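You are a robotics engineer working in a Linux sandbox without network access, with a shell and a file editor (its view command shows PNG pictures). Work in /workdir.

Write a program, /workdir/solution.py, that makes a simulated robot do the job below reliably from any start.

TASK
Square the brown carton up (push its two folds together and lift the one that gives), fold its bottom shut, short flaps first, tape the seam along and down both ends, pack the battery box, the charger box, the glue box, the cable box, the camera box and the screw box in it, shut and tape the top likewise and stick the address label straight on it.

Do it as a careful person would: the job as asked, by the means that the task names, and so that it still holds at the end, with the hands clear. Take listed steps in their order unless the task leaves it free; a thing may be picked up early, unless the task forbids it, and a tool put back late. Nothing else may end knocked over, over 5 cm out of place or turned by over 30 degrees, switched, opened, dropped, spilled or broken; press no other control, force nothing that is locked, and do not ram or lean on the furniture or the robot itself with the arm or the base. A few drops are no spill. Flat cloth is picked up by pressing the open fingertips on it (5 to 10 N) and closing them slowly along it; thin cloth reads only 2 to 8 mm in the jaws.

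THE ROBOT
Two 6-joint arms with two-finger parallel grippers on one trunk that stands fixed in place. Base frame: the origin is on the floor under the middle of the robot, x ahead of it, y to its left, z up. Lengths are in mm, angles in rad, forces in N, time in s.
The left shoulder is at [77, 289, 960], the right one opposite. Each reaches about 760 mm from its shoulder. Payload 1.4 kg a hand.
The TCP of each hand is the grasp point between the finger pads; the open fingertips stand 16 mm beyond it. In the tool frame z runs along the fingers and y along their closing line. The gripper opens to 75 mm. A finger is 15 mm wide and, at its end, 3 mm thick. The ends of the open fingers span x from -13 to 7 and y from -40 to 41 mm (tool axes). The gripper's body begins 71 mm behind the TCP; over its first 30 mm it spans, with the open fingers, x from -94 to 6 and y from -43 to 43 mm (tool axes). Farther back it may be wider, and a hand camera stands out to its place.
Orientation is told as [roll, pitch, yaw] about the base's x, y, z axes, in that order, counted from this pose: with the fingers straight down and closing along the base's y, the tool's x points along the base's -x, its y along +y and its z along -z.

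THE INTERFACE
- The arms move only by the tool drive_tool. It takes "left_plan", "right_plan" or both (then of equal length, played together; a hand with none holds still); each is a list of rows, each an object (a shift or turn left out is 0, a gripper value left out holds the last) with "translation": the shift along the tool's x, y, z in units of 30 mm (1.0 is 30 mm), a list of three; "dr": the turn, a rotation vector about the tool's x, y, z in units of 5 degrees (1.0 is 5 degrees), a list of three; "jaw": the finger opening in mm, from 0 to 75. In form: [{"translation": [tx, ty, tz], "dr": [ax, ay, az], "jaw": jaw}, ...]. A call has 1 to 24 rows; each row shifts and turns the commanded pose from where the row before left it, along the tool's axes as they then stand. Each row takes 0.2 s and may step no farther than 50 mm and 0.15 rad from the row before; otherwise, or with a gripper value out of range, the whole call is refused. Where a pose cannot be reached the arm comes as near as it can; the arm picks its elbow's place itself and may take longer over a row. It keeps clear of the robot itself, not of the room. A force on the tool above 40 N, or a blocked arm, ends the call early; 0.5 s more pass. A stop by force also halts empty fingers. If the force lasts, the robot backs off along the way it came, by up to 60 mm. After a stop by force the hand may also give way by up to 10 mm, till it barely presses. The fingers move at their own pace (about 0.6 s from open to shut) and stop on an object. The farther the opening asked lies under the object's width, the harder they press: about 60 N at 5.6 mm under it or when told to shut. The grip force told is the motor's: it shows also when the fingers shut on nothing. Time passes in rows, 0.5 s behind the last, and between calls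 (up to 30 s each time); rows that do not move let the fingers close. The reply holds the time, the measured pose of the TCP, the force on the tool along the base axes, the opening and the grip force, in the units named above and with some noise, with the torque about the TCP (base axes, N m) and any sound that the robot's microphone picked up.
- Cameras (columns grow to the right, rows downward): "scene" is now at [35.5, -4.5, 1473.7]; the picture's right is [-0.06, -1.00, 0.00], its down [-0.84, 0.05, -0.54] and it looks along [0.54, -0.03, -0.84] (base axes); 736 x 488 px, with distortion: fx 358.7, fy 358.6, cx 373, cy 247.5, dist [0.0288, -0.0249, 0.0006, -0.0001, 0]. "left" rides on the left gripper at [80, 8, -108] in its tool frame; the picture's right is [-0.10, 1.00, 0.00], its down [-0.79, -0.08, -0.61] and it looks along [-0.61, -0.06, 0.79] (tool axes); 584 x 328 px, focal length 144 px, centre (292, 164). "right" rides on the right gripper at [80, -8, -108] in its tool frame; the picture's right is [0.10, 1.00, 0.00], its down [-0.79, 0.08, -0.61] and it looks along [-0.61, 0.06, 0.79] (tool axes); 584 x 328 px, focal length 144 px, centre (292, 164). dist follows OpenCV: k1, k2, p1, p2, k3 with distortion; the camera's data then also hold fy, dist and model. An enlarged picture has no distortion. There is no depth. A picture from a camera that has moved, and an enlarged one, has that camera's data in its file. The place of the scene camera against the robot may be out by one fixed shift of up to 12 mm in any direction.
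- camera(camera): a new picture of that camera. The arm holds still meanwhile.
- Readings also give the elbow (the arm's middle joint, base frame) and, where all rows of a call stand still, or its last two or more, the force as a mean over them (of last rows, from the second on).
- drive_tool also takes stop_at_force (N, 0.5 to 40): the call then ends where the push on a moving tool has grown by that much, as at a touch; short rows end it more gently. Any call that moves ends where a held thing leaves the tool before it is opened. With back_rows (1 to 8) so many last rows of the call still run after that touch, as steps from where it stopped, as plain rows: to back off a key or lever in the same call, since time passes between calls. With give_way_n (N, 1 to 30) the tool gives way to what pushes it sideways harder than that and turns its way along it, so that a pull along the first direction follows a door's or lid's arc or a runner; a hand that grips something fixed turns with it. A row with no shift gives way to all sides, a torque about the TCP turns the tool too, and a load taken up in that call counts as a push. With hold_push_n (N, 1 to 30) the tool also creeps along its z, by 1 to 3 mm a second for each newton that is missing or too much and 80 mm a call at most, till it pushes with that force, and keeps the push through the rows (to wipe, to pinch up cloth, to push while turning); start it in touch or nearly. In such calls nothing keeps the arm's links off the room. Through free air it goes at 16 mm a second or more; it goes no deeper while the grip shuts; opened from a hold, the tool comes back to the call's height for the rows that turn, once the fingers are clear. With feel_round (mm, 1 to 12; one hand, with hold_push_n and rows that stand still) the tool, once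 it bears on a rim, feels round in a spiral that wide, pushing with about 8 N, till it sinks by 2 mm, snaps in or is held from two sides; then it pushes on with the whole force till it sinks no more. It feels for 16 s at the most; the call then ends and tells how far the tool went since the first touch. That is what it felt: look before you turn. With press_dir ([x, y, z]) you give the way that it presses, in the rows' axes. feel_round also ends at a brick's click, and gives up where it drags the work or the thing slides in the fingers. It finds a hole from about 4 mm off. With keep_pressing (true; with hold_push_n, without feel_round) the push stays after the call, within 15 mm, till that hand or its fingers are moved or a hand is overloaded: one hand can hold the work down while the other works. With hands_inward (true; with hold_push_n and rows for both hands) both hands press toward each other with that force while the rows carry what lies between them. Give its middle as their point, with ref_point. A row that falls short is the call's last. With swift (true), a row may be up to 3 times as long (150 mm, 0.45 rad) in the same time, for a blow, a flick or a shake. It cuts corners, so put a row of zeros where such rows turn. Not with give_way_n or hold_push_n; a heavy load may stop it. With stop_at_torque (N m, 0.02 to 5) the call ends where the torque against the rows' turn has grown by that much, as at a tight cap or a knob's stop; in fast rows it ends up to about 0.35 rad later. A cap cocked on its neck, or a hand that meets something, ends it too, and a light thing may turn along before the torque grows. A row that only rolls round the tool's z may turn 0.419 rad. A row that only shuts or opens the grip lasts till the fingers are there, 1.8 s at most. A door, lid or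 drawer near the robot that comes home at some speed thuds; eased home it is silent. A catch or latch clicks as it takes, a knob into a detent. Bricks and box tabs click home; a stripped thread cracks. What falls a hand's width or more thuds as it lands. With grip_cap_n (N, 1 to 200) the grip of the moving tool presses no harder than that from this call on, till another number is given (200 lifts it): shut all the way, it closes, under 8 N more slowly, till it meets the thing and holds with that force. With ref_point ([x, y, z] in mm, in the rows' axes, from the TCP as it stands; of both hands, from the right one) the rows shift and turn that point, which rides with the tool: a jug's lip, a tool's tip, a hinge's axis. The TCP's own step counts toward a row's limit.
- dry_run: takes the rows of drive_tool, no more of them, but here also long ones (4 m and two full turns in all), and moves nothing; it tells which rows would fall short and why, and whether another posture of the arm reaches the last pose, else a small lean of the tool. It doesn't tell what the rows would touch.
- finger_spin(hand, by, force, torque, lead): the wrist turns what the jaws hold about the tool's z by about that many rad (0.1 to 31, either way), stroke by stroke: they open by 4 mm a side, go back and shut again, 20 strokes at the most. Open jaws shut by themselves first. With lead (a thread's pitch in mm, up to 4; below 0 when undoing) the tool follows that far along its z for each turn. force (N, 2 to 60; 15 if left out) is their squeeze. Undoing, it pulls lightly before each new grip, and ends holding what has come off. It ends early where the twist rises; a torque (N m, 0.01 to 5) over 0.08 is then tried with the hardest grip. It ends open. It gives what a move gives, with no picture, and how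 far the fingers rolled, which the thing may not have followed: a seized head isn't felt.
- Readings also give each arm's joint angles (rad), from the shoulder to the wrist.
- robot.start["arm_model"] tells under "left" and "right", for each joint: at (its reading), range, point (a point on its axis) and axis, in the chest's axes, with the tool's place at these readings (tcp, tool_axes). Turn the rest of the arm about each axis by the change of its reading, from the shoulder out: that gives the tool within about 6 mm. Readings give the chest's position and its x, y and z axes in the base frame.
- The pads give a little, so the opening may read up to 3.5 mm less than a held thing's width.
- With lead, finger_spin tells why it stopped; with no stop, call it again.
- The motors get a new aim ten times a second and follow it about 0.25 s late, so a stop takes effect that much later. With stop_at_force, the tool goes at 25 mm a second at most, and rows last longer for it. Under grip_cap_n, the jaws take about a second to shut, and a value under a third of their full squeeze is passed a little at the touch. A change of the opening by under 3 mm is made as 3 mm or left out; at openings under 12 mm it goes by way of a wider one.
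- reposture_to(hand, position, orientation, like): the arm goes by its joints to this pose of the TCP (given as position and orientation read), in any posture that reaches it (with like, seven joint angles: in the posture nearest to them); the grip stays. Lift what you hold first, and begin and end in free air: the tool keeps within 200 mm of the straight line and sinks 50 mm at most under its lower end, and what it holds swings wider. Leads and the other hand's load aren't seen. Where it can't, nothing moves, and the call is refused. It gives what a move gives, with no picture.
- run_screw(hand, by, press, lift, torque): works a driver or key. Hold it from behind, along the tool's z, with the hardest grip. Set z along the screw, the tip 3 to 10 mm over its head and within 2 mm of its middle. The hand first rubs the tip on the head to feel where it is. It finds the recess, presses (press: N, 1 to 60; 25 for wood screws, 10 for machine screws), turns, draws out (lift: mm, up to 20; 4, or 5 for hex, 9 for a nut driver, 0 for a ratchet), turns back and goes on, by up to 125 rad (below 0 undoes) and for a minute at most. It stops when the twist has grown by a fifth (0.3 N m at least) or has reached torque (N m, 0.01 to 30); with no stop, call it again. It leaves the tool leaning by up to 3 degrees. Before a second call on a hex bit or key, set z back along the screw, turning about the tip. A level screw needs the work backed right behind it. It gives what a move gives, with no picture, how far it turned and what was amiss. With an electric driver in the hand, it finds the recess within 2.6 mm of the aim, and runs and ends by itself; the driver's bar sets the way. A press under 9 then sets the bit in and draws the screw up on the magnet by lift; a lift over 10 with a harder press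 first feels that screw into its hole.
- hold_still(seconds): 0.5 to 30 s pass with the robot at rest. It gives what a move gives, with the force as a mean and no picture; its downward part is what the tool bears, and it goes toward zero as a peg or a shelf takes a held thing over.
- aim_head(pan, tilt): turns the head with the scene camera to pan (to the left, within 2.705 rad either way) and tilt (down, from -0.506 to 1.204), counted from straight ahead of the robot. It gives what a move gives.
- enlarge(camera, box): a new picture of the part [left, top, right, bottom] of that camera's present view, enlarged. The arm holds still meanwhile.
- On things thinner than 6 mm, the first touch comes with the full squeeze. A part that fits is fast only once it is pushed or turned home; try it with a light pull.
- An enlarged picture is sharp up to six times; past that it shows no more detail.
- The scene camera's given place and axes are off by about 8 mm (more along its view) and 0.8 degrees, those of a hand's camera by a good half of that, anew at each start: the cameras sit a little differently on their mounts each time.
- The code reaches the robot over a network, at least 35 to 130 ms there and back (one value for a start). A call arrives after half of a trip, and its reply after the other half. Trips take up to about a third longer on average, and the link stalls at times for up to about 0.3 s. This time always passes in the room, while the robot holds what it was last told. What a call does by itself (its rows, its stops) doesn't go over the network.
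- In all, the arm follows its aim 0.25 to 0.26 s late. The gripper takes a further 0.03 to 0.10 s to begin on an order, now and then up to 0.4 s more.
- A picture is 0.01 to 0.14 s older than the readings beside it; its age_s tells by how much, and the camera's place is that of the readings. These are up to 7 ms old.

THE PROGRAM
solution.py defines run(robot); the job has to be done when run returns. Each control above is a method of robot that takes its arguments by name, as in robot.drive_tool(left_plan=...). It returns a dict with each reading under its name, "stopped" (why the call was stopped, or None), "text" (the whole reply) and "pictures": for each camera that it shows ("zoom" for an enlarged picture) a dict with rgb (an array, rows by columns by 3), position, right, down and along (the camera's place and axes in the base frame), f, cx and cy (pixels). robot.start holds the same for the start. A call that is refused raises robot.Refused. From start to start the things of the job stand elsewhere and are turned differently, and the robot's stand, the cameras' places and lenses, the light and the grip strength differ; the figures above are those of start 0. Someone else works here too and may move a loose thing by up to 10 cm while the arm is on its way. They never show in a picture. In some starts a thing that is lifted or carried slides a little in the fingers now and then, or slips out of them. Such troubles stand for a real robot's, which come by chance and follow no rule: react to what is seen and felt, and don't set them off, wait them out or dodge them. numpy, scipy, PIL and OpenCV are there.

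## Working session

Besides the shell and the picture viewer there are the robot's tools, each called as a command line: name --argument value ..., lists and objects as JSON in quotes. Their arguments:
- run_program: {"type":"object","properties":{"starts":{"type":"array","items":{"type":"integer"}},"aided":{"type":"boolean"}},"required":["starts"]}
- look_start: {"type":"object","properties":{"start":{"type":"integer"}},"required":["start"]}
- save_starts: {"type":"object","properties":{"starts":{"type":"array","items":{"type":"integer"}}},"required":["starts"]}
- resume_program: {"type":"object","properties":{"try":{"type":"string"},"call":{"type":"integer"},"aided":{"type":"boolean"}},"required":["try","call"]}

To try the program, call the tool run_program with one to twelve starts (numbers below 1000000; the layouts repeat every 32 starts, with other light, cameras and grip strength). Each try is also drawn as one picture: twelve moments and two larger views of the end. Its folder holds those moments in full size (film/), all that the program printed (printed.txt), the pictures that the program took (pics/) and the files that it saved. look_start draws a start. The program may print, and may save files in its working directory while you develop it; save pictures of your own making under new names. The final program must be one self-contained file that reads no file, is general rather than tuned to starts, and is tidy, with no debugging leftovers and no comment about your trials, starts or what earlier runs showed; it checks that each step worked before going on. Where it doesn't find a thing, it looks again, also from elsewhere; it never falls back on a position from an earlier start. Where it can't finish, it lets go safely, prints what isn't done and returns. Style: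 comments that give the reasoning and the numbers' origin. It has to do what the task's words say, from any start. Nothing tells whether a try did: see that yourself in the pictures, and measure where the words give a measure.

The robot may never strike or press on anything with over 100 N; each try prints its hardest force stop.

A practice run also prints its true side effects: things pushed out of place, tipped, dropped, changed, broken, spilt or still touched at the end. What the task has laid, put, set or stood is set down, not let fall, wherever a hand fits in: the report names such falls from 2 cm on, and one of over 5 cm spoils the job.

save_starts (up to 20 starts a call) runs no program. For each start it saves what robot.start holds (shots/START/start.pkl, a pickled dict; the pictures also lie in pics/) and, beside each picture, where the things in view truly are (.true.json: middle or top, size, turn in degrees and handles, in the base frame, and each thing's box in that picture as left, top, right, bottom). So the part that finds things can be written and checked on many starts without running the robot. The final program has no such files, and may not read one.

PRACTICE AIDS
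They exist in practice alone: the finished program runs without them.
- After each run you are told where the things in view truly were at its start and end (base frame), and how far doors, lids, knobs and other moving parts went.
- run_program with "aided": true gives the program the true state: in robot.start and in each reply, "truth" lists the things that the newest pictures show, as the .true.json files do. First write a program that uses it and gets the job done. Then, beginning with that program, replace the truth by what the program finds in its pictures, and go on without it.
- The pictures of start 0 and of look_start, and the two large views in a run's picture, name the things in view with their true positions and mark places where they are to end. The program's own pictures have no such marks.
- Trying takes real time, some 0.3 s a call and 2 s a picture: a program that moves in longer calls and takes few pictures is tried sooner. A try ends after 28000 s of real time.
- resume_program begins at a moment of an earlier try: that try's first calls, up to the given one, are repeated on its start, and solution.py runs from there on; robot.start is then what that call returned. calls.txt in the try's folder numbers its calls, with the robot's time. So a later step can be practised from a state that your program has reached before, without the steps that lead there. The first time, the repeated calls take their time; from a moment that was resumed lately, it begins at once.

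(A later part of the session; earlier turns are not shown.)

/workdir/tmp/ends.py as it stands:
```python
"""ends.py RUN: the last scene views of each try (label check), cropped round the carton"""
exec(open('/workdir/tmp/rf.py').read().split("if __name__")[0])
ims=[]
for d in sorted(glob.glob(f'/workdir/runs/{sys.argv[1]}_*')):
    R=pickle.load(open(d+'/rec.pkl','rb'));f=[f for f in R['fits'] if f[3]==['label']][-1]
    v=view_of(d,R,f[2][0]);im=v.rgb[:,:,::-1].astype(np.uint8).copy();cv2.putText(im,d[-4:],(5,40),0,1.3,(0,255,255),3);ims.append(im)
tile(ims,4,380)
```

run_program --starts '[1140,1141,1142,1143,1144,1145,1146,1147,1148,1149,1150,1164]'

```text
start 1140: the program ran to its end; ended at 1718 s after 951 calls; force stops 0; side effects: none; picture: runs/140_start1140/film.png
truly, at the start (base frame, mm): brown carton middle [395.0, -302.0, 742.0], turned -9.0 degrees; battery box middle [323.0, -38.0, 749.0], turned -24.0 degrees; brown carton inside top [389.0, -346.0, 828.0], turned -9.0 degrees; charger box middle [346.0, 79.0, 757.0], turned -108.0 degrees; glue box middle [499.0, 49.0, 753.0], turned -120.0 degrees; cable box middle [452.0, -96.0, 752.0], turned 103.0 degrees; camera box middle [543.0, -86.0, 751.0], turned -55.0 degrees; screw box middle [578.0, 164.0, 750.0], turned -51.0 degrees; address label middle [633.0, -51.0, 815.0], turned -83.0 degrees; brown carton left wall middle [361.0, -297.0, 749.0], turned to 2.0 degrees (shut 90.0, open 0.0); brown carton left top flap middle [375.0, -208.0, 749.0], turned to 0.0 degrees (shut 90.0, open 0.0); brown carton front top flap middle [410.0, -209.0, 742.0], turned to 0.0 degrees (shut 90.0, open 0.0); brown carton left bottom flap middle [347.0, -385.0, 749.0], turned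 to 0.0 degrees (shut 90.0, open 0.0); brown carton front bottom flap middle [381.0, -395.0, 742.0], turned to 0.0 degrees (shut 90.0, open 0.0); brown carton back wall middle [563.0, -328.0, 752.0], turned to 178.0 degrees (shut 90.0, open 0.0); brown carton back top flap middle [578.0, -235.0, 752.0], turned to 0.0 degrees (shut 90.0, open 0.0)
truly, at the end (base frame, mm): brown carton middle [442.0, -159.0, 792.0], turned -42.0 degrees; address label middle [358.0, -261.0, 845.0], turned -132.0 degrees; brown carton back wall middle [321.0, -283.0, 792.0], turned to 88.1 degrees (shut 90.0, open 0.0); brown carton back top flap middle [350.0, -251.0, 843.0], turned to 90.1 degrees (shut 90.0, open 0.0); brown carton right top flap middle [441.0, -273.0, 838.0], turned to 91.3 degrees (shut 90.0, open 0.0); brown carton back bottom flap middle [350.0, -251.0, 742.0], turned to 90.0 degrees (shut 90.0, open 0.0); brown carton left top flap middle [322.0, -169.0, 839.0], turned to 89.9 degrees (shut 90.0, open 0.0); brown carton right wall middle [471.0, -304.0, 792.0], turned to 91.9 degrees (shut 90.0, open 0.0)
truly, parts that move: brown carton left wall turns from 90 (shut) to 0 (open) degrees: 2 at the start, 2 to 93.4 on the way, 91.9 at the end; brown carton left top flap turns from 90 (shut) to 0 (open) degrees: 0 at the start, -0.7 to 146.9 on the way, 89.9 at the end; brown carton front top flap turns from 90 (shut) to 0 (open) degrees: 0 at the start, -1.5 to 90.3 on the way, 90.2 at the end; brown carton left bottom flap turns from 90 (shut) to 0 (open) degrees: 0 at the start, -1 to 155.5 on the way, 89.7 at the end; brown carton front bottom flap turns from 90 (shut) to 0 (open) degrees: 0 at the start, -0.6 to 90.4 on the way, 90 at the end; brown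 carton back wall turns from 90 (shut) to 0 (open) degrees: 178 at the start, 45 to 178 on the way, 88.1 at the end; brown carton back top flap turns from 90 (shut) to 0 (open) degrees: 0 at the start, -2.8 to 90.3 on the way, 90.1 at the end; brown carton right top flap turns from 90 (shut) to 0 (open) degrees: -0 at the start, -0 to 154.1 on the way, 91.3 at the end
square the carton up: the right fold did not give
The parcel is packed, taped and labelled.

start 1141: the program ran to its end; ended at 1479 s after 854 calls; force stops 0; side effects: none; picture: runs/140_start1141/film.png
truly, at the start (base frame, mm): brown carton middle [437.0, -212.0, 742.0], turned -85.0 degrees; battery box middle [446.0, 323.0, 749.0], turned 21.0 degrees; brown carton inside top [393.0, -216.0, 828.0], turned -85.0 degrees; charger box middle [381.0, 109.0, 757.0], turned 30.0 degrees; glue box middle [269.0, 248.0, 753.0], turned -77.0 degrees; cable box middle [470.0, 202.0, 752.0], turned 80.0 degrees; camera box middle [277.0, -26.0, 751.0], turned 117.0 degrees; screw box middle [425.0, 12.0, 750.0], turned -100.0 degrees; address label middle [578.0, 50.0, 815.0], turned -88.0 degrees; brown carton left bottom flap middle [345.0, -185.0, 749.0], turned to 0.0 degrees (shut 90.0, open 0.0); brown carton front bottom flap middle [344.0, -220.0, 742.0], turned to 0.0 degrees (shut 90.0, open 0.0); brown carton left wall middle [435.0, -177.0, 749.0], turned to 2.0 degrees (shut 90.0, open 0.0); brown carton left top flap middle [524.0, -170.0, 749.0], turned to 0.0 degrees (shut 90.0, open 0.0); brown carton front top flap middle [531.0, -205.0, 742.0], turned to 0.0 degrees (shut 90.0, open 0.0); brown carton back bottom flap middle [358.0, -389.0, 752.0],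 turned to 0.0 degrees (shut 90.0, open 0.0); brown carton back wall middle [451.0, -382.0, 752.0], turned to 178.0 degrees (shut 90.0, open 0.0)
truly, at the end (base frame, mm): brown carton middle [478.0, -100.0, 792.0], turned -43.0 degrees; address label middle [392.0, -200.0, 845.0], turned -133.0 degrees; red tape gun middle [384.0, -558.0, 769.0], turned -20.0 degrees; brown carton back wall middle [355.0, -222.0, 792.0], turned to 88.2 degrees (shut 90.0, open 0.0)
truly, parts that move: brown carton left bottom flap turns from 90 (shut) to 0 (open) degrees: 0 at the start, -1 to 155.5 on the way, 89.7 at the end; brown carton front bottom flap turns from 90 (shut) to 0 (open) degrees: 0 at the start, -1.7 to 90.3 on the way, 90 at the end; brown carton left wall turns from 90 (shut) to 0 (open) degrees: 2 at the start, 2 to 93.3 on the way, 91.8 at the end; brown carton left top flap turns from 90 (shut) to 0 (open) degrees: 0 at the start, 0 to 153.1 on the way, 90.4 at the end; brown carton front top flap turns from 90 (shut) to 0 (open) degrees: 0 at the start, -0.9 to 90.3 on the way, 90.2 at the end; brown carton back bottom flap turns from 90 (shut) to 0 (open) degrees: 0 at the start, -1.7 to 90.4 on the way, 90 at the end; brown carton back wall turns from 90 (shut) to 0 (open) degrees: 178 at the start, 45 to 178 on the way, 88.2 at the end; brown carton back top flap turns from 90 (shut) to 0 (open) degrees: 0 at the start, 0 to 90.3 on the way, 90.1 at the end
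make room: a move was cut short (stopped in row 5 (right hand): the held thing left the tool; the commanded pose is now the measured one)
the gun has slipped out
make room: a move was cut short (stopped in row 5 (right hand): the held thing left the tool; the commanded pose is now the measured one)
the gun has slipped out
pack the battery box: a move was cut short (stopped in row 5 (left hand): the held thing left the tool; the commanded pose is now the measured one)
the battery has slipped out
tape the top: a move was cut short (stopped in row 21 (right hand): the held thing left the tool; the commanded pose is now the measured one)
the gun has slipped out
The parcel is packed, taped and labelled.

start 1142: the program ran to its end; ended at 1283 s after 739 calls; force stops 0; side effects: none; picture: runs/140_start1142/film.png
truly, at the start (base frame, mm): brown carton middle [406.0, -47.0, 742.0], turned -84.0 degrees; battery box middle [335.0, 135.0, 749.0], turned 2.0 degrees; brown carton inside top [362.0, -52.0, 828.0], turned -84.0 degrees; charger box middle [294.0, 380.0, 757.0], turned -99.0 degrees; glue box middle [314.0, 270.0, 753.0], turned 29.0 degrees; cable box middle [465.0, 135.0, 752.0], turned -2.0 degrees; camera box middle [558.0, 332.0, 751.0], turned -69.0 degrees; screw box middle [432.0, 246.0, 750.0], turned -150.0 degrees; address label middle [615.0, 200.0, 815.0], turned -90.0 degrees; brown carton left bottom flap middle [313.0, -22.0, 749.0], turned to 0.0 degrees (shut 90.0, open 0.0); brown carton front bottom flap middle [313.0, -58.0, 742.0], turned to 0.0 degrees (shut 90.0, open 0.0); brown carton left wall middle [402.0, -12.0, 749.0], turned to 2.0 degrees (shut 90.0, open 0.0); brown carton back bottom flap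 middle [331.0, -226.0, 752.0], turned to 0.0 degrees (shut 90.0, open 0.0); brown carton back wall middle [425.0, -216.0, 752.0], turned to 178.0 degrees (shut 90.0, open 0.0); brown carton left top flap middle [491.0, -3.0, 749.0], turned to 0.0 degrees (shut 90.0, open 0.0); brown carton front top flap middle [499.0, -37.0, 742.0], turned to 0.0 degrees (shut 90.0, open 0.0)
truly, at the end (base frame, mm): brown carton middle [504.0, -34.0, 792.0], turned -44.0 degrees; address label middle [413.0, -132.0, 845.0], turned -135.0 degrees; red tape gun middle [448.0, -518.0, 769.0], turned -6.0 degrees
truly, parts that move: brown carton left bottom flap turns from 90 (shut) to 0 (open) degrees: 0 at the start, 0 to 160.2 on the way, 89.7 at the end; brown carton front bottom flap turns from 90 (shut) to 0 (open) degrees: 0 at the start, -1.7 to 90.4 on the way, 90 at the end; brown carton left wall turns from 90 (shut) to 0 (open) degrees: 2 at the start, 2 to 92.9 on the way, 91.4 at the end; brown carton back bottom flap turns from 90 (shut) to 0 (open) degrees: 0 at the start, -1.5 to 90.5 on the way, 90 at the end; brown carton back wall turns from 90 (shut) to 0 (open) degrees: 178 at the start, 45 to 178 on the way, 88.6 at the end; brown carton left top flap turns from 90 (shut) to 0 (open) degrees: 0 at the start, 0 to 154.7 on the way, 91.4 at the end; brown carton front top flap turns from 90 (shut) to 0 (open) degrees: 0 at the start, 0 to 90.3 on the way, 90.2 at the end; brown carton back top flap turns from 90 (shut) to 0 (open) degrees: 0 at the start, 0 to 90.3 on the way, 90.2 at the end
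tape the top: a move was cut short (stopped in row 5 (right hand): the held thing left the tool; the commanded pose is now the measured one)
the gun has slipped out
The parcel is packed, taped and labelled.

start 1143: the program ran to its end; ended at 1356 s after 764 calls; force stops 0; side effects: none; picture: runs/140_start1143/film.png
truly, at the start (base frame, mm): brown carton middle [422.0, -252.0, 742.0], turned -61.0 degrees; battery box middle [477.0, 87.0, 749.0], turned 77.0 degrees; brown carton inside top [384.0, -274.0, 828.0], turned -61.0 degrees; charger box middle [329.0, 282.0, 757.0], turned -101.0 degrees; glue box middle [539.0, 205.0, 753.0], turned 178.0 degrees; cable box middle [480.0, -25.0, 752.0], turned -8.0 degrees; camera box middle [389.0, 77.0, 751.0], turned 179.0 degrees; screw box middle [311.0, 93.0, 750.0], turned -116.0 degrees; address label middle [646.0, 76.0, 815.0], turned -87.0 degrees; brown carton left bottom flap middle [327.0, -266.0, 749.0], turned to 0.0 degrees (shut 90.0, open 0.0); brown carton left wall middle [405.0, -221.0, 749.0], turned to 2.0 degrees (shut 90.0, open 0.0); brown carton front bottom flap middle [341.0, -298.0, 742.0], turned to 0.0 degrees (shut 90.0, open 0.0); brown carton left top flap middle [484.0, -177.0, 749.0], turned to 0.0 degrees (shut 90.0, open 0.0); brown carton front top flap middle [504.0, -206.0, 742.0], turned to 0.0 degrees (shut 90.0, open 0.0); brown carton back bottom flap middle [424.0, -446.0, 752.0], turned to 0.0 degrees (shut 90.0, open 0.0); brown carton back wall middle [506.0, -400.0, 752.0], turned to 178.0 degrees (shut 90.0, open 0.0)
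truly, at the end (base frame, mm): brown carton middle [494.0, -53.0, 792.0], turned -45.0 degrees; address label middle [400.0, -154.0, 845.0], turned -135.0 degrees
truly, parts that move: brown carton left bottom flap turns from 90 (shut) to 0 (open) degrees: 0 at the start, -0.5 to 155.6 on the way, 89.7 at the end; brown carton left wall turns from 90 (shut) to 0 (open) degrees: 2 at the start, 2 to 93.3 on the way, 91.9 at the end; brown carton front bottom flap turns from 90 (shut) to 0 (open) degrees: 0 at the start, -2 to 90.4 on the way, 90 at the end; brown carton left top flap turns from 90 (shut) to 0 (open) degrees: 0 at the start, 0 to 154.6 on the way, 91.1 at the end; brown carton front top flap turns from 90 (shut) to 0 (open) degrees: 0 at the start, -0.8 to 90.4 on the way, 90.3 at the end; brown carton back bottom flap turns from 90 (shut) to 0 (open) degrees: 0 at the start, -2.3 to 90.4 on the way, 90 at the end; brown carton back wall turns from 90 (shut) to 0 (open) degrees: 178 at the start, 45 to 178 on the way, 88.1 at the end; brown carton back top flap turns from 90 (shut) to 0 (open) degrees: 0 at the start, 0 to 90.3 on the way, 90.2 at the end
The parcel is packed, taped and labelled.

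start 1144: the program ran to its end; ended at 1363 s after 761 calls; force stops 0; side effects: none; picture: runs/140_start1144/film.png
truly, at the start (base frame, mm): brown carton middle [460.0, -189.0, 742.0], turned -74.0 degrees; battery box middle [487.0, 22.0, 749.0], turned 153.0 degrees; brown carton inside top [417.0, -201.0, 828.0], turned -74.0 degrees; charger box middle [323.0, 5.0, 757.0], turned 103.0 degrees; glue box middle [449.0, 125.0, 753.0], turned 155.0 degrees; cable box middle [571.0, 145.0, 752.0], turned 16.0 degrees; camera box middle [327.0, 138.0, 751.0], turned 152.0 degrees; screw box middle [316.0, 231.0, 750.0], turned 23.0 degrees; address label middle [626.0, 26.0, 815.0], turned -119.0 degrees; brown carton left bottom flap middle [364.0, -180.0, 749.0], turned to 0.0 degrees (shut 90.0, open 0.0); brown carton front bottom flap middle [370.0, -215.0, 742.0], turned to 0.1 degrees (shut 90.0, open 0.0); brown carton left wall middle [451.0, -155.0, 749.0], turned to 2.0 degrees (shut 90.0, open 0.0); brown carton left top flap middle [537.0, -130.0, 749.0], turned to 0.0 degrees (shut 90.0, open 0.0); brown carton back bottom flap middle [417.0, -378.0, 752.0], turned to 0.0 degrees (shut 90.0, open 0.0); brown carton front top flap middle [551.0, -163.0, 742.0], turned to 0.0 degrees (shut 90.0, open 0.0); brown carton back wall middle [507.0, -352.0, 752.0], turned to 178.0 degrees (shut 90.0, open 0.0)
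truly, at the end (base frame, mm): brown carton middle [488.0, -45.0, 792.0], turned -47.0 degrees; address label middle [395.0, -139.0, 845.0], turned -137.0 degrees; red tape gun middle [463.0, -574.0, 769.0], turned 5.0 degrees
truly, parts that move: brown carton left bottom flap turns from 90 (shut) to 0 (open) degrees: 0 at the start, -0.3 to 157.6 on the way, 89.7 at the end; brown carton front bottom flap turns from 90 (shut) to 0 (open) degrees: 0.1 at the start, -0.1 to 90.5 on the way, 90 at the end; brown carton left wall turns from 90 (shut) to 0 (open) degrees: 2 at the start, 2 to 94.5 on the way, 91.4 at the end; brown carton left top flap turns from 90 (shut) to 0 (open) degrees: 0 at the start, 0 to 156.5 on the way, 92.4 at the end; brown carton back bottom flap turns from 90 (shut) to 0 (open) degrees: 0 at the start, 0 to 90.5 on the way, 90 at the end; brown carton front top flap turns from 90 (shut) to 0 (open) degrees: 0 at the start, -1.5 to 90.3 on the way, 90.3 at the end; brown carton back wall turns from 90 (shut) to 0 (open) degrees: 178 at the start, 45 to 178 on the way, 88.6 at the end; brown carton back top flap turns from 90 (shut) to 0 (open) degrees: -0.1 at the start, -3.1 to 90.4 on the way, 90.2 at the end
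The parcel is packed, taped and labelled.

start 1145: the program ran to its end; ended at 1367 s after 786 calls; force stops 0; side effects: none; picture: runs/140_start1145/film.png
truly, at the start (base frame, mm): brown carton middle [490.0, -105.0, 742.0], turned -90.0 degrees; battery box middle [387.0, 116.0, 749.0], turned -144.0 degrees; brown carton inside top [445.0, -105.0, 828.0], turned -90.0 degrees; charger box middle [601.0, 267.0, 757.0], turned 140.0 degrees; glue box middle [444.0, 211.0, 753.0], turned -178.0 degrees; cable box middle [515.0, 85.0, 752.0], turned -2.0 degrees; camera box middle [432.0, 336.0, 751.0], turned -15.0 degrees; screw box middle [550.0, 158.0, 750.0], turned -67.0 degrees; address label middle [665.0, 150.0, 815.0], turned -90.0 degrees; brown carton left bottom flap middle [400.0, -70.0, 749.0], turned to 0.0 degrees (shut 90.0, open 0.0); brown carton front bottom flap middle [396.0, -105.0, 742.0], turned to 0.0 degrees (shut 90.0, open 0.0); brown carton back bottom flap middle [396.0, -275.0, 752.0], turned to 0.0 degrees (shut 90.0, open 0.0); brown carton left wall middle [490.0, -70.0, 749.0], turned to 2.0 degrees (shut 90.0, open 0.0); brown carton back wall middle [490.0, -275.0, 752.0], turned to 178.0 degrees (shut 90.0, open 0.0); brown carton left top flap middle [580.0, -70.0, 749.0], turned to 0.0 degrees (shut 90.0, open 0.0); brown carton front top flap middle [584.0, -105.0, 742.0], turned to 0.0 degrees (shut 90.0, open 0.0)
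truly, at the end (base frame, mm): brown carton middle [517.0, -18.0, 792.0], turned -44.0 degrees; address label middle [431.0, -116.0, 845.0], turned -134.0 degrees; red tape gun middle [493.0, -573.0, 769.0], turned 4.0 degrees
truly, parts that move: brown carton left bottom flap turns from 90 (shut) to 0 (open) degrees: 0 at the start, -0.4 to 155.6 on the way, 89.7 at the end; brown carton front bottom flap turns from 90 (shut) to 0 (open) degrees: 0 at the start, -0.1 to 90.4 on the way, 90 at the end; brown carton back bottom flap turns from 90 (shut) to 0 (open) degrees: 0 at the start, 0 to 90.4 on the way, 90 at the end; brown carton left wall turns from 90 (shut) to 0 (open) degrees: 2 at the start, 2 to 93.3 on the way, 87.7 at the end; brown carton back wall turns from 90 (shut) to 0 (open) degrees: 178 at the start, 45 to 178 on the way, 92.3 at the end; brown carton left top flap turns from 90 (shut) to 0 (open) degrees: 0 at the start, 0 to 159.4 on the way, 94.2 at the end; brown carton front top flap turns from 90 (shut) to 0 (open) degrees: 0 at the start, -1.5 to 90.4 on the way, 90.2 at the end; brown carton back top flap turns from 90 (shut) to 0 (open) degrees: 0 at the start, 0 to 90.3 on the way, 90.1 at the end
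The parcel is packed, taped and labelled.

start 1146: the program ran to its end; ended at 1443 s after 808 calls; force stops 0; side effects: none; picture: runs/140_start1146/film.png
truly, at the start (base frame, mm): battery box middle [256.0, 39.0, 749.0], turned 30.0 degrees; brown carton inside top [345.0, -155.0, 828.0], turned -90.0 degrees; charger box middle [313.0, 295.0, 757.0], turned 63.0 degrees; glue box middle [221.0, 191.0, 753.0], turned -89.0 degrees; cable box middle [287.0, 148.0, 752.0], turned 101.0 degrees; camera box middle [505.0, 207.0, 751.0], turned 126.0 degrees; screw box middle [414.0, 137.0, 750.0], turned -177.0 degrees; address label middle [565.0, 100.0, 815.0], turned -90.0 degrees; brown carton left bottom flap middle [300.0, -120.0, 749.0], turned to 0.0 degrees (shut 90.0, open 0.0); brown carton front bottom flap middle [296.0, -155.0, 742.0], turned to 0.0 degrees (shut 90.0, open 0.0); brown carton left wall middle [390.0, -120.0, 749.0], turned to 2.0 degrees (shut 90.0, open 0.0); brown carton left top flap middle [480.0, -120.0, 749.0], turned to 0.0 degrees (shut 90.0, open 0.0); brown carton back bottom flap middle [296.0, -325.0, 752.0], turned to 0.0 degrees (shut 90.0, open 0.0); brown carton front top flap middle [484.0, -155.0, 742.0], turned to 0.0 degrees (shut 90.0, open 0.0); brown carton back wall middle [390.0, -325.0, 752.0], turned to 178.0 degrees (shut 90.0, open 0.0); brown carton back top flap middle [484.0, -325.0, 752.0], turned to 0.0 degrees (shut 90.0, open 0.0)
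truly, at the end (base frame, mm): brown carton middle [476.0, -65.0, 792.0], turned -48.0 degrees; address label middle [380.0, -154.0, 845.0], turned -137.0 degrees; red tape gun middle [396.0, -625.0, 769.0], turned 4.0 degrees
truly, parts that move: brown carton left bottom flap turns from 90 (shut) to 0 (open) degrees: 0 at the start, -0.1 to 155.4 on the way, 89.7 at the end; brown carton front bottom flap turns from 90 (shut) to 0 (open) degrees: 0 at the start, -0.4 to 90.4 on the way, 90 at the end; brown carton left wall turns from 90 (shut) to 0 (open) degrees: 2 at the start, 2 to 93 on the way, 91.9 at the end; brown carton left top flap turns from 90 (shut) to 0 (open) degrees: 0 at the start, 0 to 150.6 on the way, 90 at the end; brown carton back bottom flap turns from 90 (shut) to 0 (open) degrees: 0 at the start, -0.1 to 90.4 on the way, 90 at the end; brown carton front top flap turns from 90 (shut) to 0 (open) degrees: 0 at the start, 0 to 90.3 on the way, 90.3 at the end; brown carton back wall turns from 90 (shut) to 0 (open) degrees: 178 at the start, 45 to 178 on the way, 88.1 at the end; brown carton back top flap turns from 90 (shut) to 0 (open) degrees: 0 at the start, 0 to 90.3 on the way, 90.1 at the end
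pack the battery box: a move was cut short (stopped in row 5 (left hand): the held thing left the tool; the commanded pose is now the measured one)
the battery has slipped out
The parcel is packed, taped and labelled.

start 1147: the program ran to its end; ended at 1343 s after 756 calls; force stops 0; side effects: none; picture: runs/140_start1147/film.png
truly, at the start (base frame, mm): brown carton middle [404.0, -111.0, 742.0], turned -77.0 degrees; battery box middle [307.0, 142.0, 749.0], turned 89.0 degrees; brown carton inside top [360.0, -121.0, 828.0], turned -77.0 degrees; charger box middle [429.0, 88.0, 757.0], turned -25.0 degrees; glue box middle [388.0, 211.0, 753.0], turned 76.0 degrees; cable box middle [511.0, 286.0, 752.0], turned 159.0 degrees; camera box middle [324.0, 370.0, 751.0], turned 158.0 degrees; screw box middle [587.0, -37.0, 750.0], turned 19.0 degrees; address label middle [565.0, 150.0, 815.0], turned -90.0 degrees; brown carton front bottom flap middle [312.0, -132.0, 742.0], turned to 0.0 degrees (shut 90.0, open 0.0); brown carton left bottom flap middle [308.0, -97.0, 749.0], turned to 0.0 degrees (shut 90.0, open 0.0); brown carton left wall middle [396.0, -77.0, 749.0], turned to 2.0 degrees (shut 90.0, open 0.0); brown carton back bottom flap middle [351.0, -298.0, 752.0], turned to 0.0 degrees (shut 90.0, open 0.0); brown carton back wall middle [442.0, -277.0, 752.0], turned to 178.0 degrees (shut 90.0, open 0.0); brown carton front top flap middle [495.0, -90.0, 742.0], turned to 0.0 degrees (shut 90.0, open 0.0); brown carton left top flap middle [483.0, -57.0, 749.0], turned to 0.0 degrees (shut 90.0, open 0.0)
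truly, at the end (base frame, mm): brown carton middle [491.0, -16.0, 792.0], turned -43.0 degrees; address label middle [407.0, -112.0, 845.0], turned -132.0 degrees; red tape gun middle [438.0, -613.0, 769.0], turned -4.0 degrees
truly, parts that move: brown carton front bottom flap turns from 90 (shut) to 0 (open) degrees: 0 at the start, -0.1 to 90.4 on the way, 90 at the end; brown carton left bottom flap turns from 90 (shut) to 0 (open) degrees: 0 at the start, 0 to 162 on the way, 89.7 at the end; brown carton left wall turns from 90 (shut) to 0 (open) degrees: 2 at the start, 2 to 93.5 on the way, 92 at the end; brown carton back bottom flap turns from 90 (shut) to 0 (open) degrees: 0 at the start, 0 to 90.5 on the way, 90 at the end; brown carton back wall turns from 90 (shut) to 0 (open) degrees: 178 at the start, 45 to 178 on the way, 88 at the end; brown carton front top flap turns from 90 (shut) to 0 (open) degrees: 0 at the start, -1.5 to 90.3 on the way, 90.3 at the end; brown carton left top flap turns from 90 (shut) to 0 (open) degrees: 0 at the start, -1.5 to 153.8 on the way, 90.8 at the end; brown carton back top flap turns from 90 (shut) to 0 (open) degrees: 0 at the start, 0 to 90.3 on the way, 90.1 at the end
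The parcel is packed, taped and labelled.

start 1148: the program ran to its end; ended at 1308 s after 748 calls; force stops 0; side effects: none; picture: runs/140_start1148/film.png
truly, at the start (base frame, mm): brown carton middle [440.0, -105.0, 742.0], turned -90.0 degrees; battery box middle [359.0, 137.0, 749.0], turned -175.0 degrees; brown carton inside top [395.0, -105.0, 828.0], turned -90.0 degrees; charger box middle [634.0, 0.0, 757.0], turned -127.0 degrees; glue box middle [317.0, 244.0, 753.0], turned 180.0 degrees; cable box middle [511.0, 201.0, 752.0], turned 155.0 degrees; camera box middle [464.0, 308.0, 751.0], turned 115.0 degrees; screw box middle [334.0, 314.0, 750.0], turned -146.0 degrees; address label middle [615.0, 150.0, 815.0], turned -90.0 degrees; brown carton left bottom flap middle [350.0, -70.0, 749.0], turned to 0.0 degrees (shut 90.0, open 0.0); brown carton front bottom flap middle [346.0, -105.0, 742.0], turned to 0.0 degrees (shut 90.0, open 0.0); brown carton left wall middle [440.0, -70.0, 749.0], turned to 2.0 degrees (shut 90.0, open 0.0); brown carton back bottom flap middle [346.0, -275.0, 752.0], turned to 0.0 degrees (shut 90.0, open 0.0); brown carton back wall middle [440.0, -275.0, 752.0], turned to 178.0 degrees (shut 90.0, open 0.0); brown carton left top flap middle [530.0, -70.0, 749.0], turned to 0.0 degrees (shut 90.0, open 0.0); brown carton front top flap middle [534.0, -105.0, 742.0], turned to 0.0 degrees (shut 90.0, open 0.0)
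truly, at the end (base frame, mm): brown carton middle [509.0, -18.0, 792.0], turned -42.0 degrees; address label middle [423.0, -118.0, 845.0], turned -131.0 degrees; red tape gun middle [444.0, -574.0, 769.0], turned 6.0 degrees
truly, parts that move: brown carton left bottom flap turns from 90 (shut) to 0 (open) degrees: 0 at the start, -0.1 to 162 on the way, 89.7 at the end; brown carton front bottom flap turns from 90 (shut) to 0 (open) degrees: 0 at the start, -0.1 to 90.4 on the way, 90 at the end; brown carton left wall turns from 90 (shut) to 0 (open) degrees: 2 at the start, 2 to 92.9 on the way, 91.6 at the end; brown carton back bottom flap turns from 90 (shut) to 0 (open) degrees: 0 at the start, 0 to 90.5 on the way, 90 at the end; brown carton back wall turns from 90 (shut) to 0 (open) degrees: 178 at the start, 45 to 178 on the way, 88.4 at the end; brown carton left top flap turns from 90 (shut) to 0 (open) degrees: 0 at the start, -0.3 to 156.8 on the way, 92.5 at the end; brown carton front top flap turns from 90 (shut) to 0 (open) degrees: 0 at the start, -1.4 to 90.4 on the way, 90.3 at the end; brown carton back top flap turns from 90 (shut) to 0 (open) degrees: 0 at the start, -0.3 to 90.4 on the way, 90.2 at the end
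pack the camera box: the fingers did not close on the camera
The parcel is packed, taped and labelled.

start 1149: the program ran to its end; ended at 1557 s after 898 calls; force stops 0; side effects: none; picture: runs/140_start1149/film.png
truly, at the start (base frame, mm): battery box middle [277.0, 181.0, 749.0], turned 154.0 degrees; brown carton inside top [405.0, -115.0, 828.0], turned -126.0 degrees; charger box middle [266.0, 331.0, 757.0], turned 54.0 degrees; glue box middle [481.0, 118.0, 753.0], turned -2.0 degrees; cable box middle [423.0, 299.0, 752.0], turned -15.0 degrees; camera box middle [430.0, 206.0, 751.0], turned -176.0 degrees; screw box middle [323.0, 86.0, 750.0], turned -94.0 degrees; address label middle [596.0, 83.0, 815.0], turned -84.0 degrees; brown carton front bottom flap middle [366.0, -86.0, 742.0], turned to 0.0 degrees (shut 90.0, open 0.0); brown carton left bottom flap middle [389.0, -60.0, 749.0], turned to 0.0 degrees (shut 90.0, open 0.0); brown carton left wall middle [462.0, -113.0, 749.0], turned to 2.0 degrees (shut 90.0, open 0.0); brown carton back bottom flap middle [266.0, -224.0, 752.0], turned to 0.0 degrees (shut 90.0, open 0.0); brown carton back wall middle [342.0, -279.0, 752.0], turned to 178.0 degrees (shut 90.0, open 0.0); brown carton left top flap middle [535.0, -166.0, 749.0], turned to 0.0 degrees (shut 90.0, open 0.0); brown carton front top flap middle [518.0, -196.0, 742.0], turned to 0.0 degrees (shut 90.0, open 0.0); brown carton back top flap middle [418.0, -334.0, 752.0], turned to 0.0 degrees (shut 90.0, open 0.0)
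truly, at the end (base frame, mm): brown carton middle [482.0, -71.0, 792.0], turned -44.0 degrees; address label middle [399.0, -171.0, 845.0], turned -132.0 degrees; red tape gun middle [476.0, -610.0, 769.0], turned 5.0 degrees
truly, parts that move: brown carton front bottom flap turns from 90 (shut) to 0 (open) degrees: 0 at the start, -0.2 to 90.4 on the way, 90 at the end; brown carton left bottom flap turns from 90 (shut) to 0 (open) degrees: 0 at the start, 0 to 155.1 on the way, 89.7 at the end; brown carton left wall turns from 90 (shut) to 0 (open) degrees: 2 at the start, 2 to 92.9 on the way, 89.3 at the end; brown carton back bottom flap turns from 90 (shut) to 0 (open) degrees: 0 at the start, 0 to 90.4 on the way, 90 at the end; brown carton back wall turns from 90 (shut) to 0 (open) degrees: 178 at the start, 45 to 178 on the way, 90.7 at the end; brown carton left top flap turns from 90 (shut) to 0 (open) degrees: 0 at the start, -1.5 to 166.6 on the way, 98.4 at the end; brown carton front top flap turns from 90 (shut) to 0 (open) degrees: 0 at the start, -1 to 90.5 on the way, 90.3 at the end; brown carton back top flap turns from 90 (shut) to 0 (open) degrees: 0 at the start, -1.5 to 90.4 on the way, 90.2 at the end
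tape the bottom: the roller slips back off the carton's edge
pack the screw box: the fingers did not close on the screw
fold the top flaps: a long flap springs back too far
The parcel is packed, taped and labelled.

start 1150: the program ran to its end; ended at 1328 s after 746 calls; force stops 0; side effects: none; picture: runs/140_start1150/film.png
truly, at the start (base frame, mm): battery box middle [304.0, 70.0, 749.0], turned 155.0 degrees; brown carton inside top [345.0, -105.0, 828.0], turned -90.0 degrees; charger box middle [273.0, 309.0, 757.0], turned 111.0 degrees; glue box middle [516.0, 278.0, 753.0], turned 138.0 degrees; cable box middle [560.0, -31.0, 752.0], turned 93.0 degrees; camera box middle [395.0, 165.0, 751.0], turned 3.0 degrees; screw box middle [375.0, 315.0, 750.0], turned -161.0 degrees; address label middle [565.0, 150.0, 815.0], turned -90.0 degrees; brown carton left wall middle [390.0, -70.0, 749.0], turned to 2.0 degrees (shut 90.0, open 0.0); brown carton front bottom flap middle [296.0, -105.0, 742.0], turned to 0.0 degrees (shut 90.0, open 0.0); brown carton back wall middle [390.0, -275.0, 752.0], turned to 178.0 degrees (shut 90.0, open 0.0); brown carton left bottom flap middle [300.0, -70.0, 749.0], turned to 0.0 degrees (shut 90.0, open 0.0); brown carton back bottom flap middle [296.0, -275.0, 752.0], turned to 0.0 degrees (shut 90.0, open 0.0); brown carton front top flap middle [484.0, -105.0, 742.0], turned to 0.0 degrees (shut 90.0, open 0.0); brown carton left top flap middle [480.0, -70.0, 749.0], turned to 0.0 degrees (shut 90.0, open 0.0); brown carton back top flap middle [484.0, -275.0, 752.0], turned to 0.0 degrees (shut 90.0, open 0.0)
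truly, at the end (base frame, mm): brown carton middle [501.0, -43.0, 792.0], turned -46.0 degrees; address label middle [417.0, -138.0, 845.0], turned -135.0 degrees; red tape gun middle [394.0, -574.0, 769.0], turned 5.0 degrees
truly, parts that move: brown carton left wall turns from 90 (shut) to 0 (open) degrees: 2 at the start, 2 to 92.9 on the way, 89.7 at the end; brown carton front bottom flap turns from 90 (shut) to 0 (open) degrees: 0 at the start, -1.5 to 90.4 on the way, 90 at the end; brown carton back wall turns from 90 (shut) to 0 (open) degrees: 178 at the start, 45 to 178 on the way, 90.3 at the end; brown carton left bottom flap turns from 90 (shut) to 0 (open) degrees: 0 at the start, 0 to 167.9 on the way, 89.7 at the end; brown carton back bottom flap turns from 90 (shut) to 0 (open) degrees: 0 at the start, -1.9 to 90.4 on the way, 90 at the end; brown carton front top flap turns from 90 (shut) to 0 (open) degrees: 0 at the start, 0 to 90.5 on the way, 90.4 at the end; brown carton left top flap turns from 90 (shut) to 0 (open) degrees: 0 at the start, -1.5 to 158.7 on the way, 93.8 at the end; brown carton back top flap turns from 90 (shut) to 0 (open) degrees: 0 at the start, -0.4 to 90.5 on the way, 90.3 at the end
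The parcel is packed, taped and labelled.

start 1164: the program ran to its end; ended at 1405 s after 792 calls; force stops 0; side effects: none; picture: runs/140_start1164/film.png
truly, at the start (base frame, mm): brown carton middle [443.0, -137.0, 742.0], turned -91.0 degrees; battery box middle [282.0, 36.0, 749.0], turned -70.0 degrees; brown carton inside top [398.0, -137.0, 828.0], turned -91.0 degrees; charger box middle [276.0, 149.0, 757.0], turned -127.0 degrees; glue box middle [397.0, 314.0, 753.0], turned -144.0 degrees; cable box middle [410.0, 71.0, 752.0], turned -25.0 degrees; camera box middle [247.0, -91.0, 751.0], turned 128.0 degrees; screw box middle [434.0, 192.0, 750.0], turned -148.0 degrees; address label middle [620.0, 85.0, 815.0], turned -100.0 degrees; brown carton left bottom flap middle [354.0, -101.0, 749.0], turned to 0.0 degrees (shut 90.0, open 0.0); brown carton front bottom flap middle [349.0, -136.0, 742.0], turned to 0.0 degrees (shut 90.0, open 0.0); brown carton left wall middle [444.0, -102.0, 749.0], turned to 2.0 degrees (shut 90.0, open 0.0); brown carton back bottom flap middle [346.0, -306.0, 752.0], turned to 0.0 degrees (shut 90.0, open 0.0); brown carton left top flap middle [533.0, -104.0, 749.0], turned to 0.0 degrees (shut 90.0, open 0.0); brown carton back wall middle [440.0, -307.0, 752.0], turned to 178.0 degrees (shut 90.0, open 0.0); brown carton front top flap middle [537.0, -139.0, 742.0], turned to 0.0 degrees (shut 90.0, open 0.0)
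truly, at the end (base frame, mm): brown carton middle [497.0, -48.0, 792.0], turned -47.0 degrees; address label middle [404.0, -140.0, 845.0], turned -136.0 degrees; red tape gun middle [398.0, -539.0, 769.0], turned 26.0 degrees
truly, parts that move: brown carton left bottom flap turns from 90 (shut) to 0 (open) degrees: 0 at the start, -0.6 to 158.4 on the way, 89.7 at the end; brown carton front bottom flap turns from 90 (shut) to 0 (open) degrees: 0 at the start, -1.9 to 90.6 on the way, 90 at the end; brown carton left wall turns from 90 (shut) to 0 (open) degrees: 2 at the start, 2 to 93.3 on the way, 89.9 at the end; brown carton back bottom flap turns from 90 (shut) to 0 (open) degrees: 0 at the start, -2.4 to 90.6 on the way, 90 at the end; brown carton left top flap turns from 90 (shut) to 0 (open) degrees: 0 at the start, 0 to 153.3 on the way, 90.6 at the end; brown carton back wall turns from 90 (shut) to 0 (open) degrees: 178 at the start, 45 to 178 on the way, 90.1 at the end; brown carton front top flap turns from 90 (shut) to 0 (open) degrees: 0 at the start, -0.9 to 90.3 on the way, 90.3 at the end; brown carton back top flap turns from 90 (shut) to 0 (open) degrees: 0 at the start, -0.1 to 90.3 on the way, 90.1 at the end
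The parcel is packed, taped and labelled.
```

```bash
cd /workdir && python3 -W ignore tmp/ends.py 140 | tail -3; for r in 140_start1148 140_start1149 139_start1134; do echo "## $r"; grep -B16 -m1 "did not close" runs/$r/log.txt | cut -c1-150; done
```

```text
## 140_start1148
[469  849]   FIT carton 1.00 [469] [379.8 -54.6   0.8  91.5  90.   90.   90.   90.    0.1   0.   -0.   -0.2   3. ] | true 
[470  849]   FIT cable 0.55 [470] [374.7 -53.6  90.1 765.2] | true None
[470  849] ===== pack the camera box
[470  849] > pack camera
[471  849]  FIT carton 1.00 [471] [379.5 -55.    1.   91.7  90.   90.   90.   90.    0.1   0.    0.   -0.3   3. ] | true 
[471  849]  > refind camera
[471  849]  > take camera
[472  854]   m19 l:[472 291 803] lag[ 0  2 -1] P[0 0 0] w66 
[473  854]   FIT camera 1.00 [473] [468.2 317.6 -66.3] | true None
[474  855]   m2 l:[475 301 776] lag[ 1  1 -1] P[0 0 0] w66 
[475  856]   m4 l:[475 301 750] lag[ 1  0 -3] P[0 0 0] w66 
[476  857]   m1 l:[473 301 744] lag[2 0 3] P[0 0 0] w66 
[477  860]   m1 l:[477 300 744] lag[-1  1  3] P[0 0 0] w0 
[478  860]   m1 l:[477 300 744] lag[-1  1  3] P[0 0 0] w0 
[479  861]   m1 l:[477 301 744] lag[-1  0  3] P[0 0 0] w66 
[480  863]   m4 l:[474 301 803] lag[ 1  0 -1] P[0 0 0] w66 
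[480  863]   EXC take Failed('the fingers did not close on the camera')
## 140_start1149
[556  990]   FIT camera 0.75 [556] [410.3 -61.5  88.  781.2] | true None
[556  990] ===== pack the screw box
[556  990] > pack screw
[557  990]  FIT carton 0.98 [557] [360.7 -62.1  -1.4  87.8  90.   90.   90.   90.   -1.   -1.4   0.4   0.4   3. ] | true 
[557  990]  > refind screw
[557  990]  > take screw
[558  993]   m9 l:[295 433 799] lag[ 4 -2  3] P[0 0 0] w62 
[559  993]   FIT screw 1.00 [559] [281.  425.5  -1.2] | true None
[560  994]   m2 l:[297 426 771] lag[ 2 -1  3] P[0 0 0] w62 
[561  994]   m1 l:[296 423 771] lag[3 2 4] P[0 0 0] w62 
[562  995]   m1 l:[299 426 775] lag[ 0 -1  0] P[0 0 0] w62 
[563  997]   m4 l:[298 427 747] lag[ 1 -2  0] P[0 0 0] w62 
[564  999]   m1 l:[297 427 745] lag[ 2 -2  1] P[0 0 0] w1 
[565 1000]   m1 l:[297 427 745] lag[ 2 -2  1] P[0 0 0] w1 
[566 1001]   m1 l:[297 427 745] lag[ 2 -2  1] P[0 0 0] w62 
[567 1003]   m4 l:[298 427 800] lag[ 1 -2  1] P[0 0 0] w62 
[567 1003]   EXC take Failed('the fingers did not close on the screw')
## 139_start1134
[647 1187]  m24 l:[242 534 981] lag[-91   9   3] P[0 0 0] w0 
[648 1188]  m4 l:[151 543 980] lag[ 0 -1  4] P[0 0 0] w0 
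[649 1188]  FIT carton 0.98 [649] [343.3 -84.1   1.6  92.   90.   90.   90.   90.    0.2  -0.8   0.4   2.2   3. ] | true 
[649 1188]  > refind cable
[649 1188]  > take cable
[650 1192]   m15 l:[303 133 800] lag[3 1 4] P[0 0 0] w68 
[651 1192]   FIT cable 1.00 [651] [288.9 131.8  -0.7] | true None
[652 1193]   m2 l:[303 131 774] lag[4 0 3] P[0 0 0] w68 
[653 1194]   m1 l:[305 133 775] lag[ 2 -2  2] P[0 0 0] w68 
[654 1195]   m1 l:[306 132 776] lag[ 1 -1  1] P[0 0 0] w68 
[655 1196]   m1 l:[308 131 778] lag[-1  1 -1] P[0 0 0] w68 
[656 1197]   m4 l:[307 132 749] lag[0 0 0] P[0 0 0] w68 
[657 1200]   m1 l:[306 132 747] lag[ 1 -1  2] P[0 0 0] w0 
[658 1200]   m1 l:[306 132 747] lag[ 1 -1  2] P[0 0 0] w0 
[659 1202]   m1 l:[306 133 747] lag[ 1 -1  2] P[0 0 0] w68 
[660 1203]   m4 l:[307 132 804] lag[ 0 -1  0] P[0 0 0] w68 
[660 1203]   EXC take Failed('the fingers did not close on the cable')
```

View /workdir/tmp/t.png

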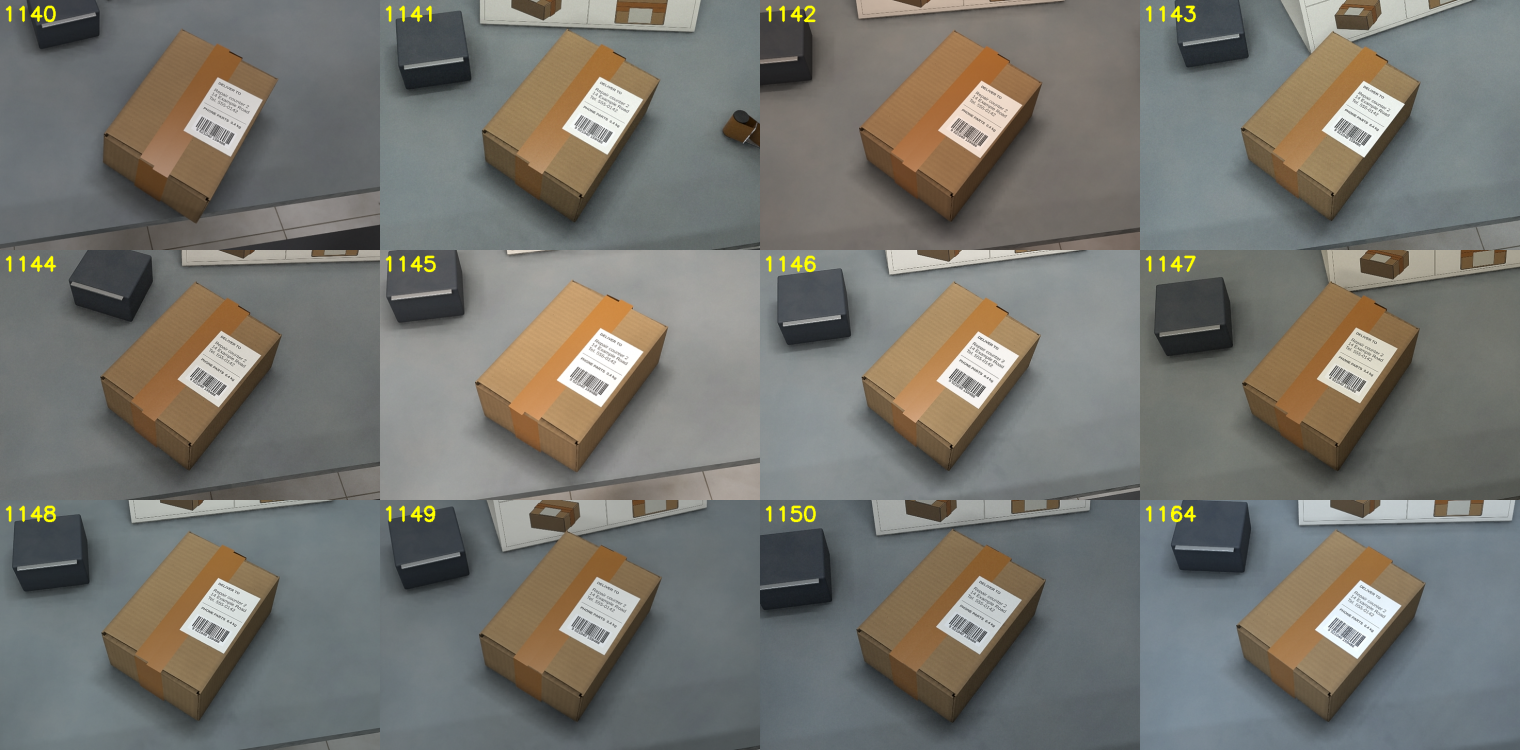

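```bash
cd /workdir && sed -n 118,157p src/poses.py; sed -n 28,135p src/scene.py; grep -n "def box_shape" -A12 src/things.py; cat rs.sh
```

```text
def squared(grasp):
    """The grasp once the closing fingers have turned the thing square to them."""
    return grasp[0], turn(Z, -skew_of(grasp)) @ grasp[1]


def width_in(name, grasp):
    """How wide the thing is between the fingers, which cover some 30 mm of its length."""
    across = 21.0 if name == "gun" else BOXES[name][1 if abs(grasp[1][1, 1]) > 0.7 else 0]
    return (across + 30 * abs(sin(skew_of(grasp)))) / cos(skew_of(grasp))


# Where each box goes: how far ahead of the carton's middle, on which other box, and how far the hand leans for it
# to get its bulk past the wall. The ends stay free for the short flaps to swing in.
LANES = {"battery": (-3, (), 0), "charger": (54, (), 22), "glue": (-61, (), -22),
         "cable": (-3, ("battery",), 0), "camera": (50, ("charger",), 18), "screw": (-3, ("battery", "cable"), 0)}


def berth(carton, name):
    """A box's state in the carton, midway between its ends even where the walls are a little out of square."""
    ahead, under, _ = LANES[name]
    middle = local(carton, ahead, -(HALF_WIDE + ahead) * cos(carton[WALLS]), 0)
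    return vec(*middle[:2], carton[2] + 90, TABLE + 2 * CARD + sum(BOXES[other][2] for other in under))


def leeway(name, underside):
    """How far a box may lie off the carton's middle and still leave 5 mm to the edges of the short flaps."""
    below_crease = TOP[3] - 4 - underside - BOXES[name][2]
    return HALF_LONG - math.sqrt(max(FLAP ** 2 - below_crease ** 2, 0)) - BOXES[name][0] / 2 - 5


def packing_pose(carton, name, grasp):
    """The left hand lengthwise in the carton, camera to the left: only so does it fit in."""
    (x, y, _, underside), lean = berth(carton, name), LANES[name][2]
    K = turn(Z, carton[2]) @ turn(Y, -lean) @ turn(Z, 90 if grasp[1][0, 0] > 0 else -90)
    return compose((vec(x, y, underside + BOXES[name][1] / 2 * abs(sin(lean))), K), grasp)


def entry_pose(place, lean):
    """A held box just over the open top flaps."""
    return tip_at(local(place, 0, -12, MIDDLE[3] + HALF_HIGH + FLAP + 42), leaning(place[2], lean * 2 / 3, -lean, 90))
    def look(self, camera, box=None):
        if box is None:
            picture = self.robot.camera(camera=camera)["pictures"][camera]
        else:
            picture = self.robot.enlarge(camera=camera, box=box)["pictures"]["zoom"]
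        view = View(picture, camera, self.arms.reply)
        # The cameras keep their exposure, so the table's grey is measured once.
        if camera not in self.grey:
            self.grey[camera] = view.table_grey(self.world)
        view.balance(self.grey[camera])
        if camera == "scene":
            view.hide(np.vstack([arm_balls(hand, self.arms.pose(hand), self.arms.width(hand)) for hand in HANDS]), self.world)
        return view

    def look_closer(self, *names):
        """An enlarged scene picture of these things, with 20 px to spare around them."""
        self.overview.q = both(lambda hand: read_joints(self.arms.reply, hand))
        corners = np.vstack([points for name in names for _, points in self.overview.shape(name, self.world)])
        pixels, size = self.overview.pixels(corners, self.world), vec(*self.overview.light.shape[::-1])
        half = size / 2 * np.clip(((np.ptp(pixels, axis=0) + 40) / size).max(), 0.2, 1)
        middle = np.clip((pixels.min(0) + pixels.max(0)) / 2, half, size - half)
        return self.look("scene", [int(edge) for edge in (*(middle - half), *(middle + half))])

    def aim(self, pan, tilt):
        self.robot.aim_head(pan=pan, tilt=tilt)
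        self.overview = self.look("scene")

    def locate(self, name, views, spread=(15, 15, 8), play=25, least=SEEN):
        """Correct a thing's state from these views. False, with the state as it was, if it is not there."""
        before = self.world[name]
        if fit(self.world, views, [name], {name: spread}, (play, 10, 4)) > least:
            return True
        self.world[name] = before
        return False

    def locate_under(self, hand, name):
        """The same with the camera of the hand above it, which hides some of it. Seen from afar, its turn may be
        well off; the gun's about its roll."""
        view, before, pivot = self.look(hand), self.world[name], ROLL * (name == "gun")
        guesses = [vec(*(local(before, *pivot) - turn(Z, before[2] + turned) @ pivot)[:2], before[2] + turned)
                   for turned in (0, 10, -10, 20, -20, 30, -30, 40, -40)]
        found, share = self.either_side_up(name, lambda: self.best_match(name, guesses, view, (15, 15, 8), (15, 10, 4), 0.6))
        if share > GLIMPSED:
            self.world[name] = found
        return share > GLIMPSED

    def best_match(self, name, guesses, view, spread, plays, enough):
        """The state that fits best when begun from these guesses, the earlier ones first, and its share."""
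        best = -1.0
        for guess in guesses:
            trial = {**self.world, name: guess}
            share = fit(trial, [view], [name], {name: spread}, plays)
            if share > best + 0.03:
                best, found = share, trial[name]
            if best > enough:
                break
        return found, best

    def patch_of(self, name, *state):
        """Where in the overview a thing's colours are, or None; state is what follows its x, y and yaw."""
        place, score = search(self.overview, {**self.world, name: vec(0, 0, 0, *state)}, name, (self.on_table | {"board"}) - {name})
        return place if score > 0.3 else None

    def seek(self, name, fresh=True, least=SEEN):
        """Seek a flat thing on the whole table, if need be with the head turned elsewhere."""
        for aim in HEAD:
            fresh = fresh or aim != HEAD[0]
            if fresh:
                self.aim(*aim)
            place = self.patch_of(name, *self.world[name][3:])
            found = place is not None
            if found:
                self.world[name] = np.r_[place, self.world[name][3:]]
                view = self.look_closer(name) if fresh else self.overview
                if fresh:
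                    self.either_side_up(name, lambda: self.best_match(name, [self.world[name]], view, (25, 25, 12), (40, 10, 4), 1))
                found = self.locate(name, [view], (25, 25, 12), 40, least)
            if found:
                break
        if aim != HEAD[0]:
            self.aim(*HEAD[0])
        self.on_table = self.on_table | {name} if found else self.on_table - {name}
        return found

    @staticmethod
    def either_side_up(name, match):
        """The result of a match. A box that has fallen or toppled may lie on its side: if that fits clearly better,
        BOXES is given its size as it lies."""
        found, share = match()
        if name in BOXES and share < 0.8:
            length, width, height = BOXES[name]
            BOXES[name] = length, height, width
            toppled = match()
            if toppled[1] > max(share + 0.15, 0.6):
                return toppled
            BOXES[name] = length, width, height
        return found, share

    def find(self, name, fresh=True):
        if not self.seek(name, fresh):
            raise Failed(f"the {name} is not in sight")

    def moved_boxes(self):
        """The boxes that someone has moved on the table. One that is seen nowhere counts as hidden where it was."""
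        before = {name: self.world[name] for name in BOXES if name in self.on_table}
        view = before and self.look_closer(*before)
        for name, place in before.items():
            if not (self.locate(name, [view]) or self.seek(name)) or np.linalg.norm((self.world[name] - place)[:2]) < 15:
48:def box_shape(name, state):
49-    """The state is x, y, yaw and, unless it lies on the table, the height of the underside. The white box shows
50-    against the table by its bright top alone, the others by their colour."""
51-    (length, width, height), material = BOXES[name], material_of(name)
52-    foot = height if material == "white" else 0
53-    part = block((-length / 2, -width / 2, foot), (length / 2, width / 2, height))
54-    return [(material, p) for p in placed([part], on_table(state, state[3] if len(state) > 3 else TABLE))]
55-
56-
57-def label_shape(state):
58-    """The state is x, y, yaw and height."""
59-    half = vec(*LABEL, 0) / 2
60-    return [("white", p) for p in placed([block(-half, half)], on_table(state, state[3]))]
#!/bin/bash
# rs.sh "RUN RUN.." "step name" [files]: build for resume_program at the start of that step of these runs (prints the call numbers)
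cd /workdir; t=$1; s=$2; shift; shift
python3 - "$t" "$s" <<'P'
import pickle,base64,sys,glob
out=[]
for r in sys.argv[1].split():
  for d in sorted(glob.glob(f'/workdir/runs/{r}*')):
    found=[x for x in pickle.load(open(d+'/rec.pkl','rb'))['states'] if x[1]==sys.argv[2]]
    if not found: continue
    n,name,st=found[0]
    t=[float(l[1:l.index(']')].split()[1]) for l in open(d+'/log.txt') if '===== '+name in l][0]
    out.append((t,name,base64.b64encode(st)));print(d,'call',n,'t',t)
open('/workdir/tmp/old.py','w').write(f'OLDS={out!r}\n')
P
./mk.sh src/dbg.py tmp/old.py "$@"
```

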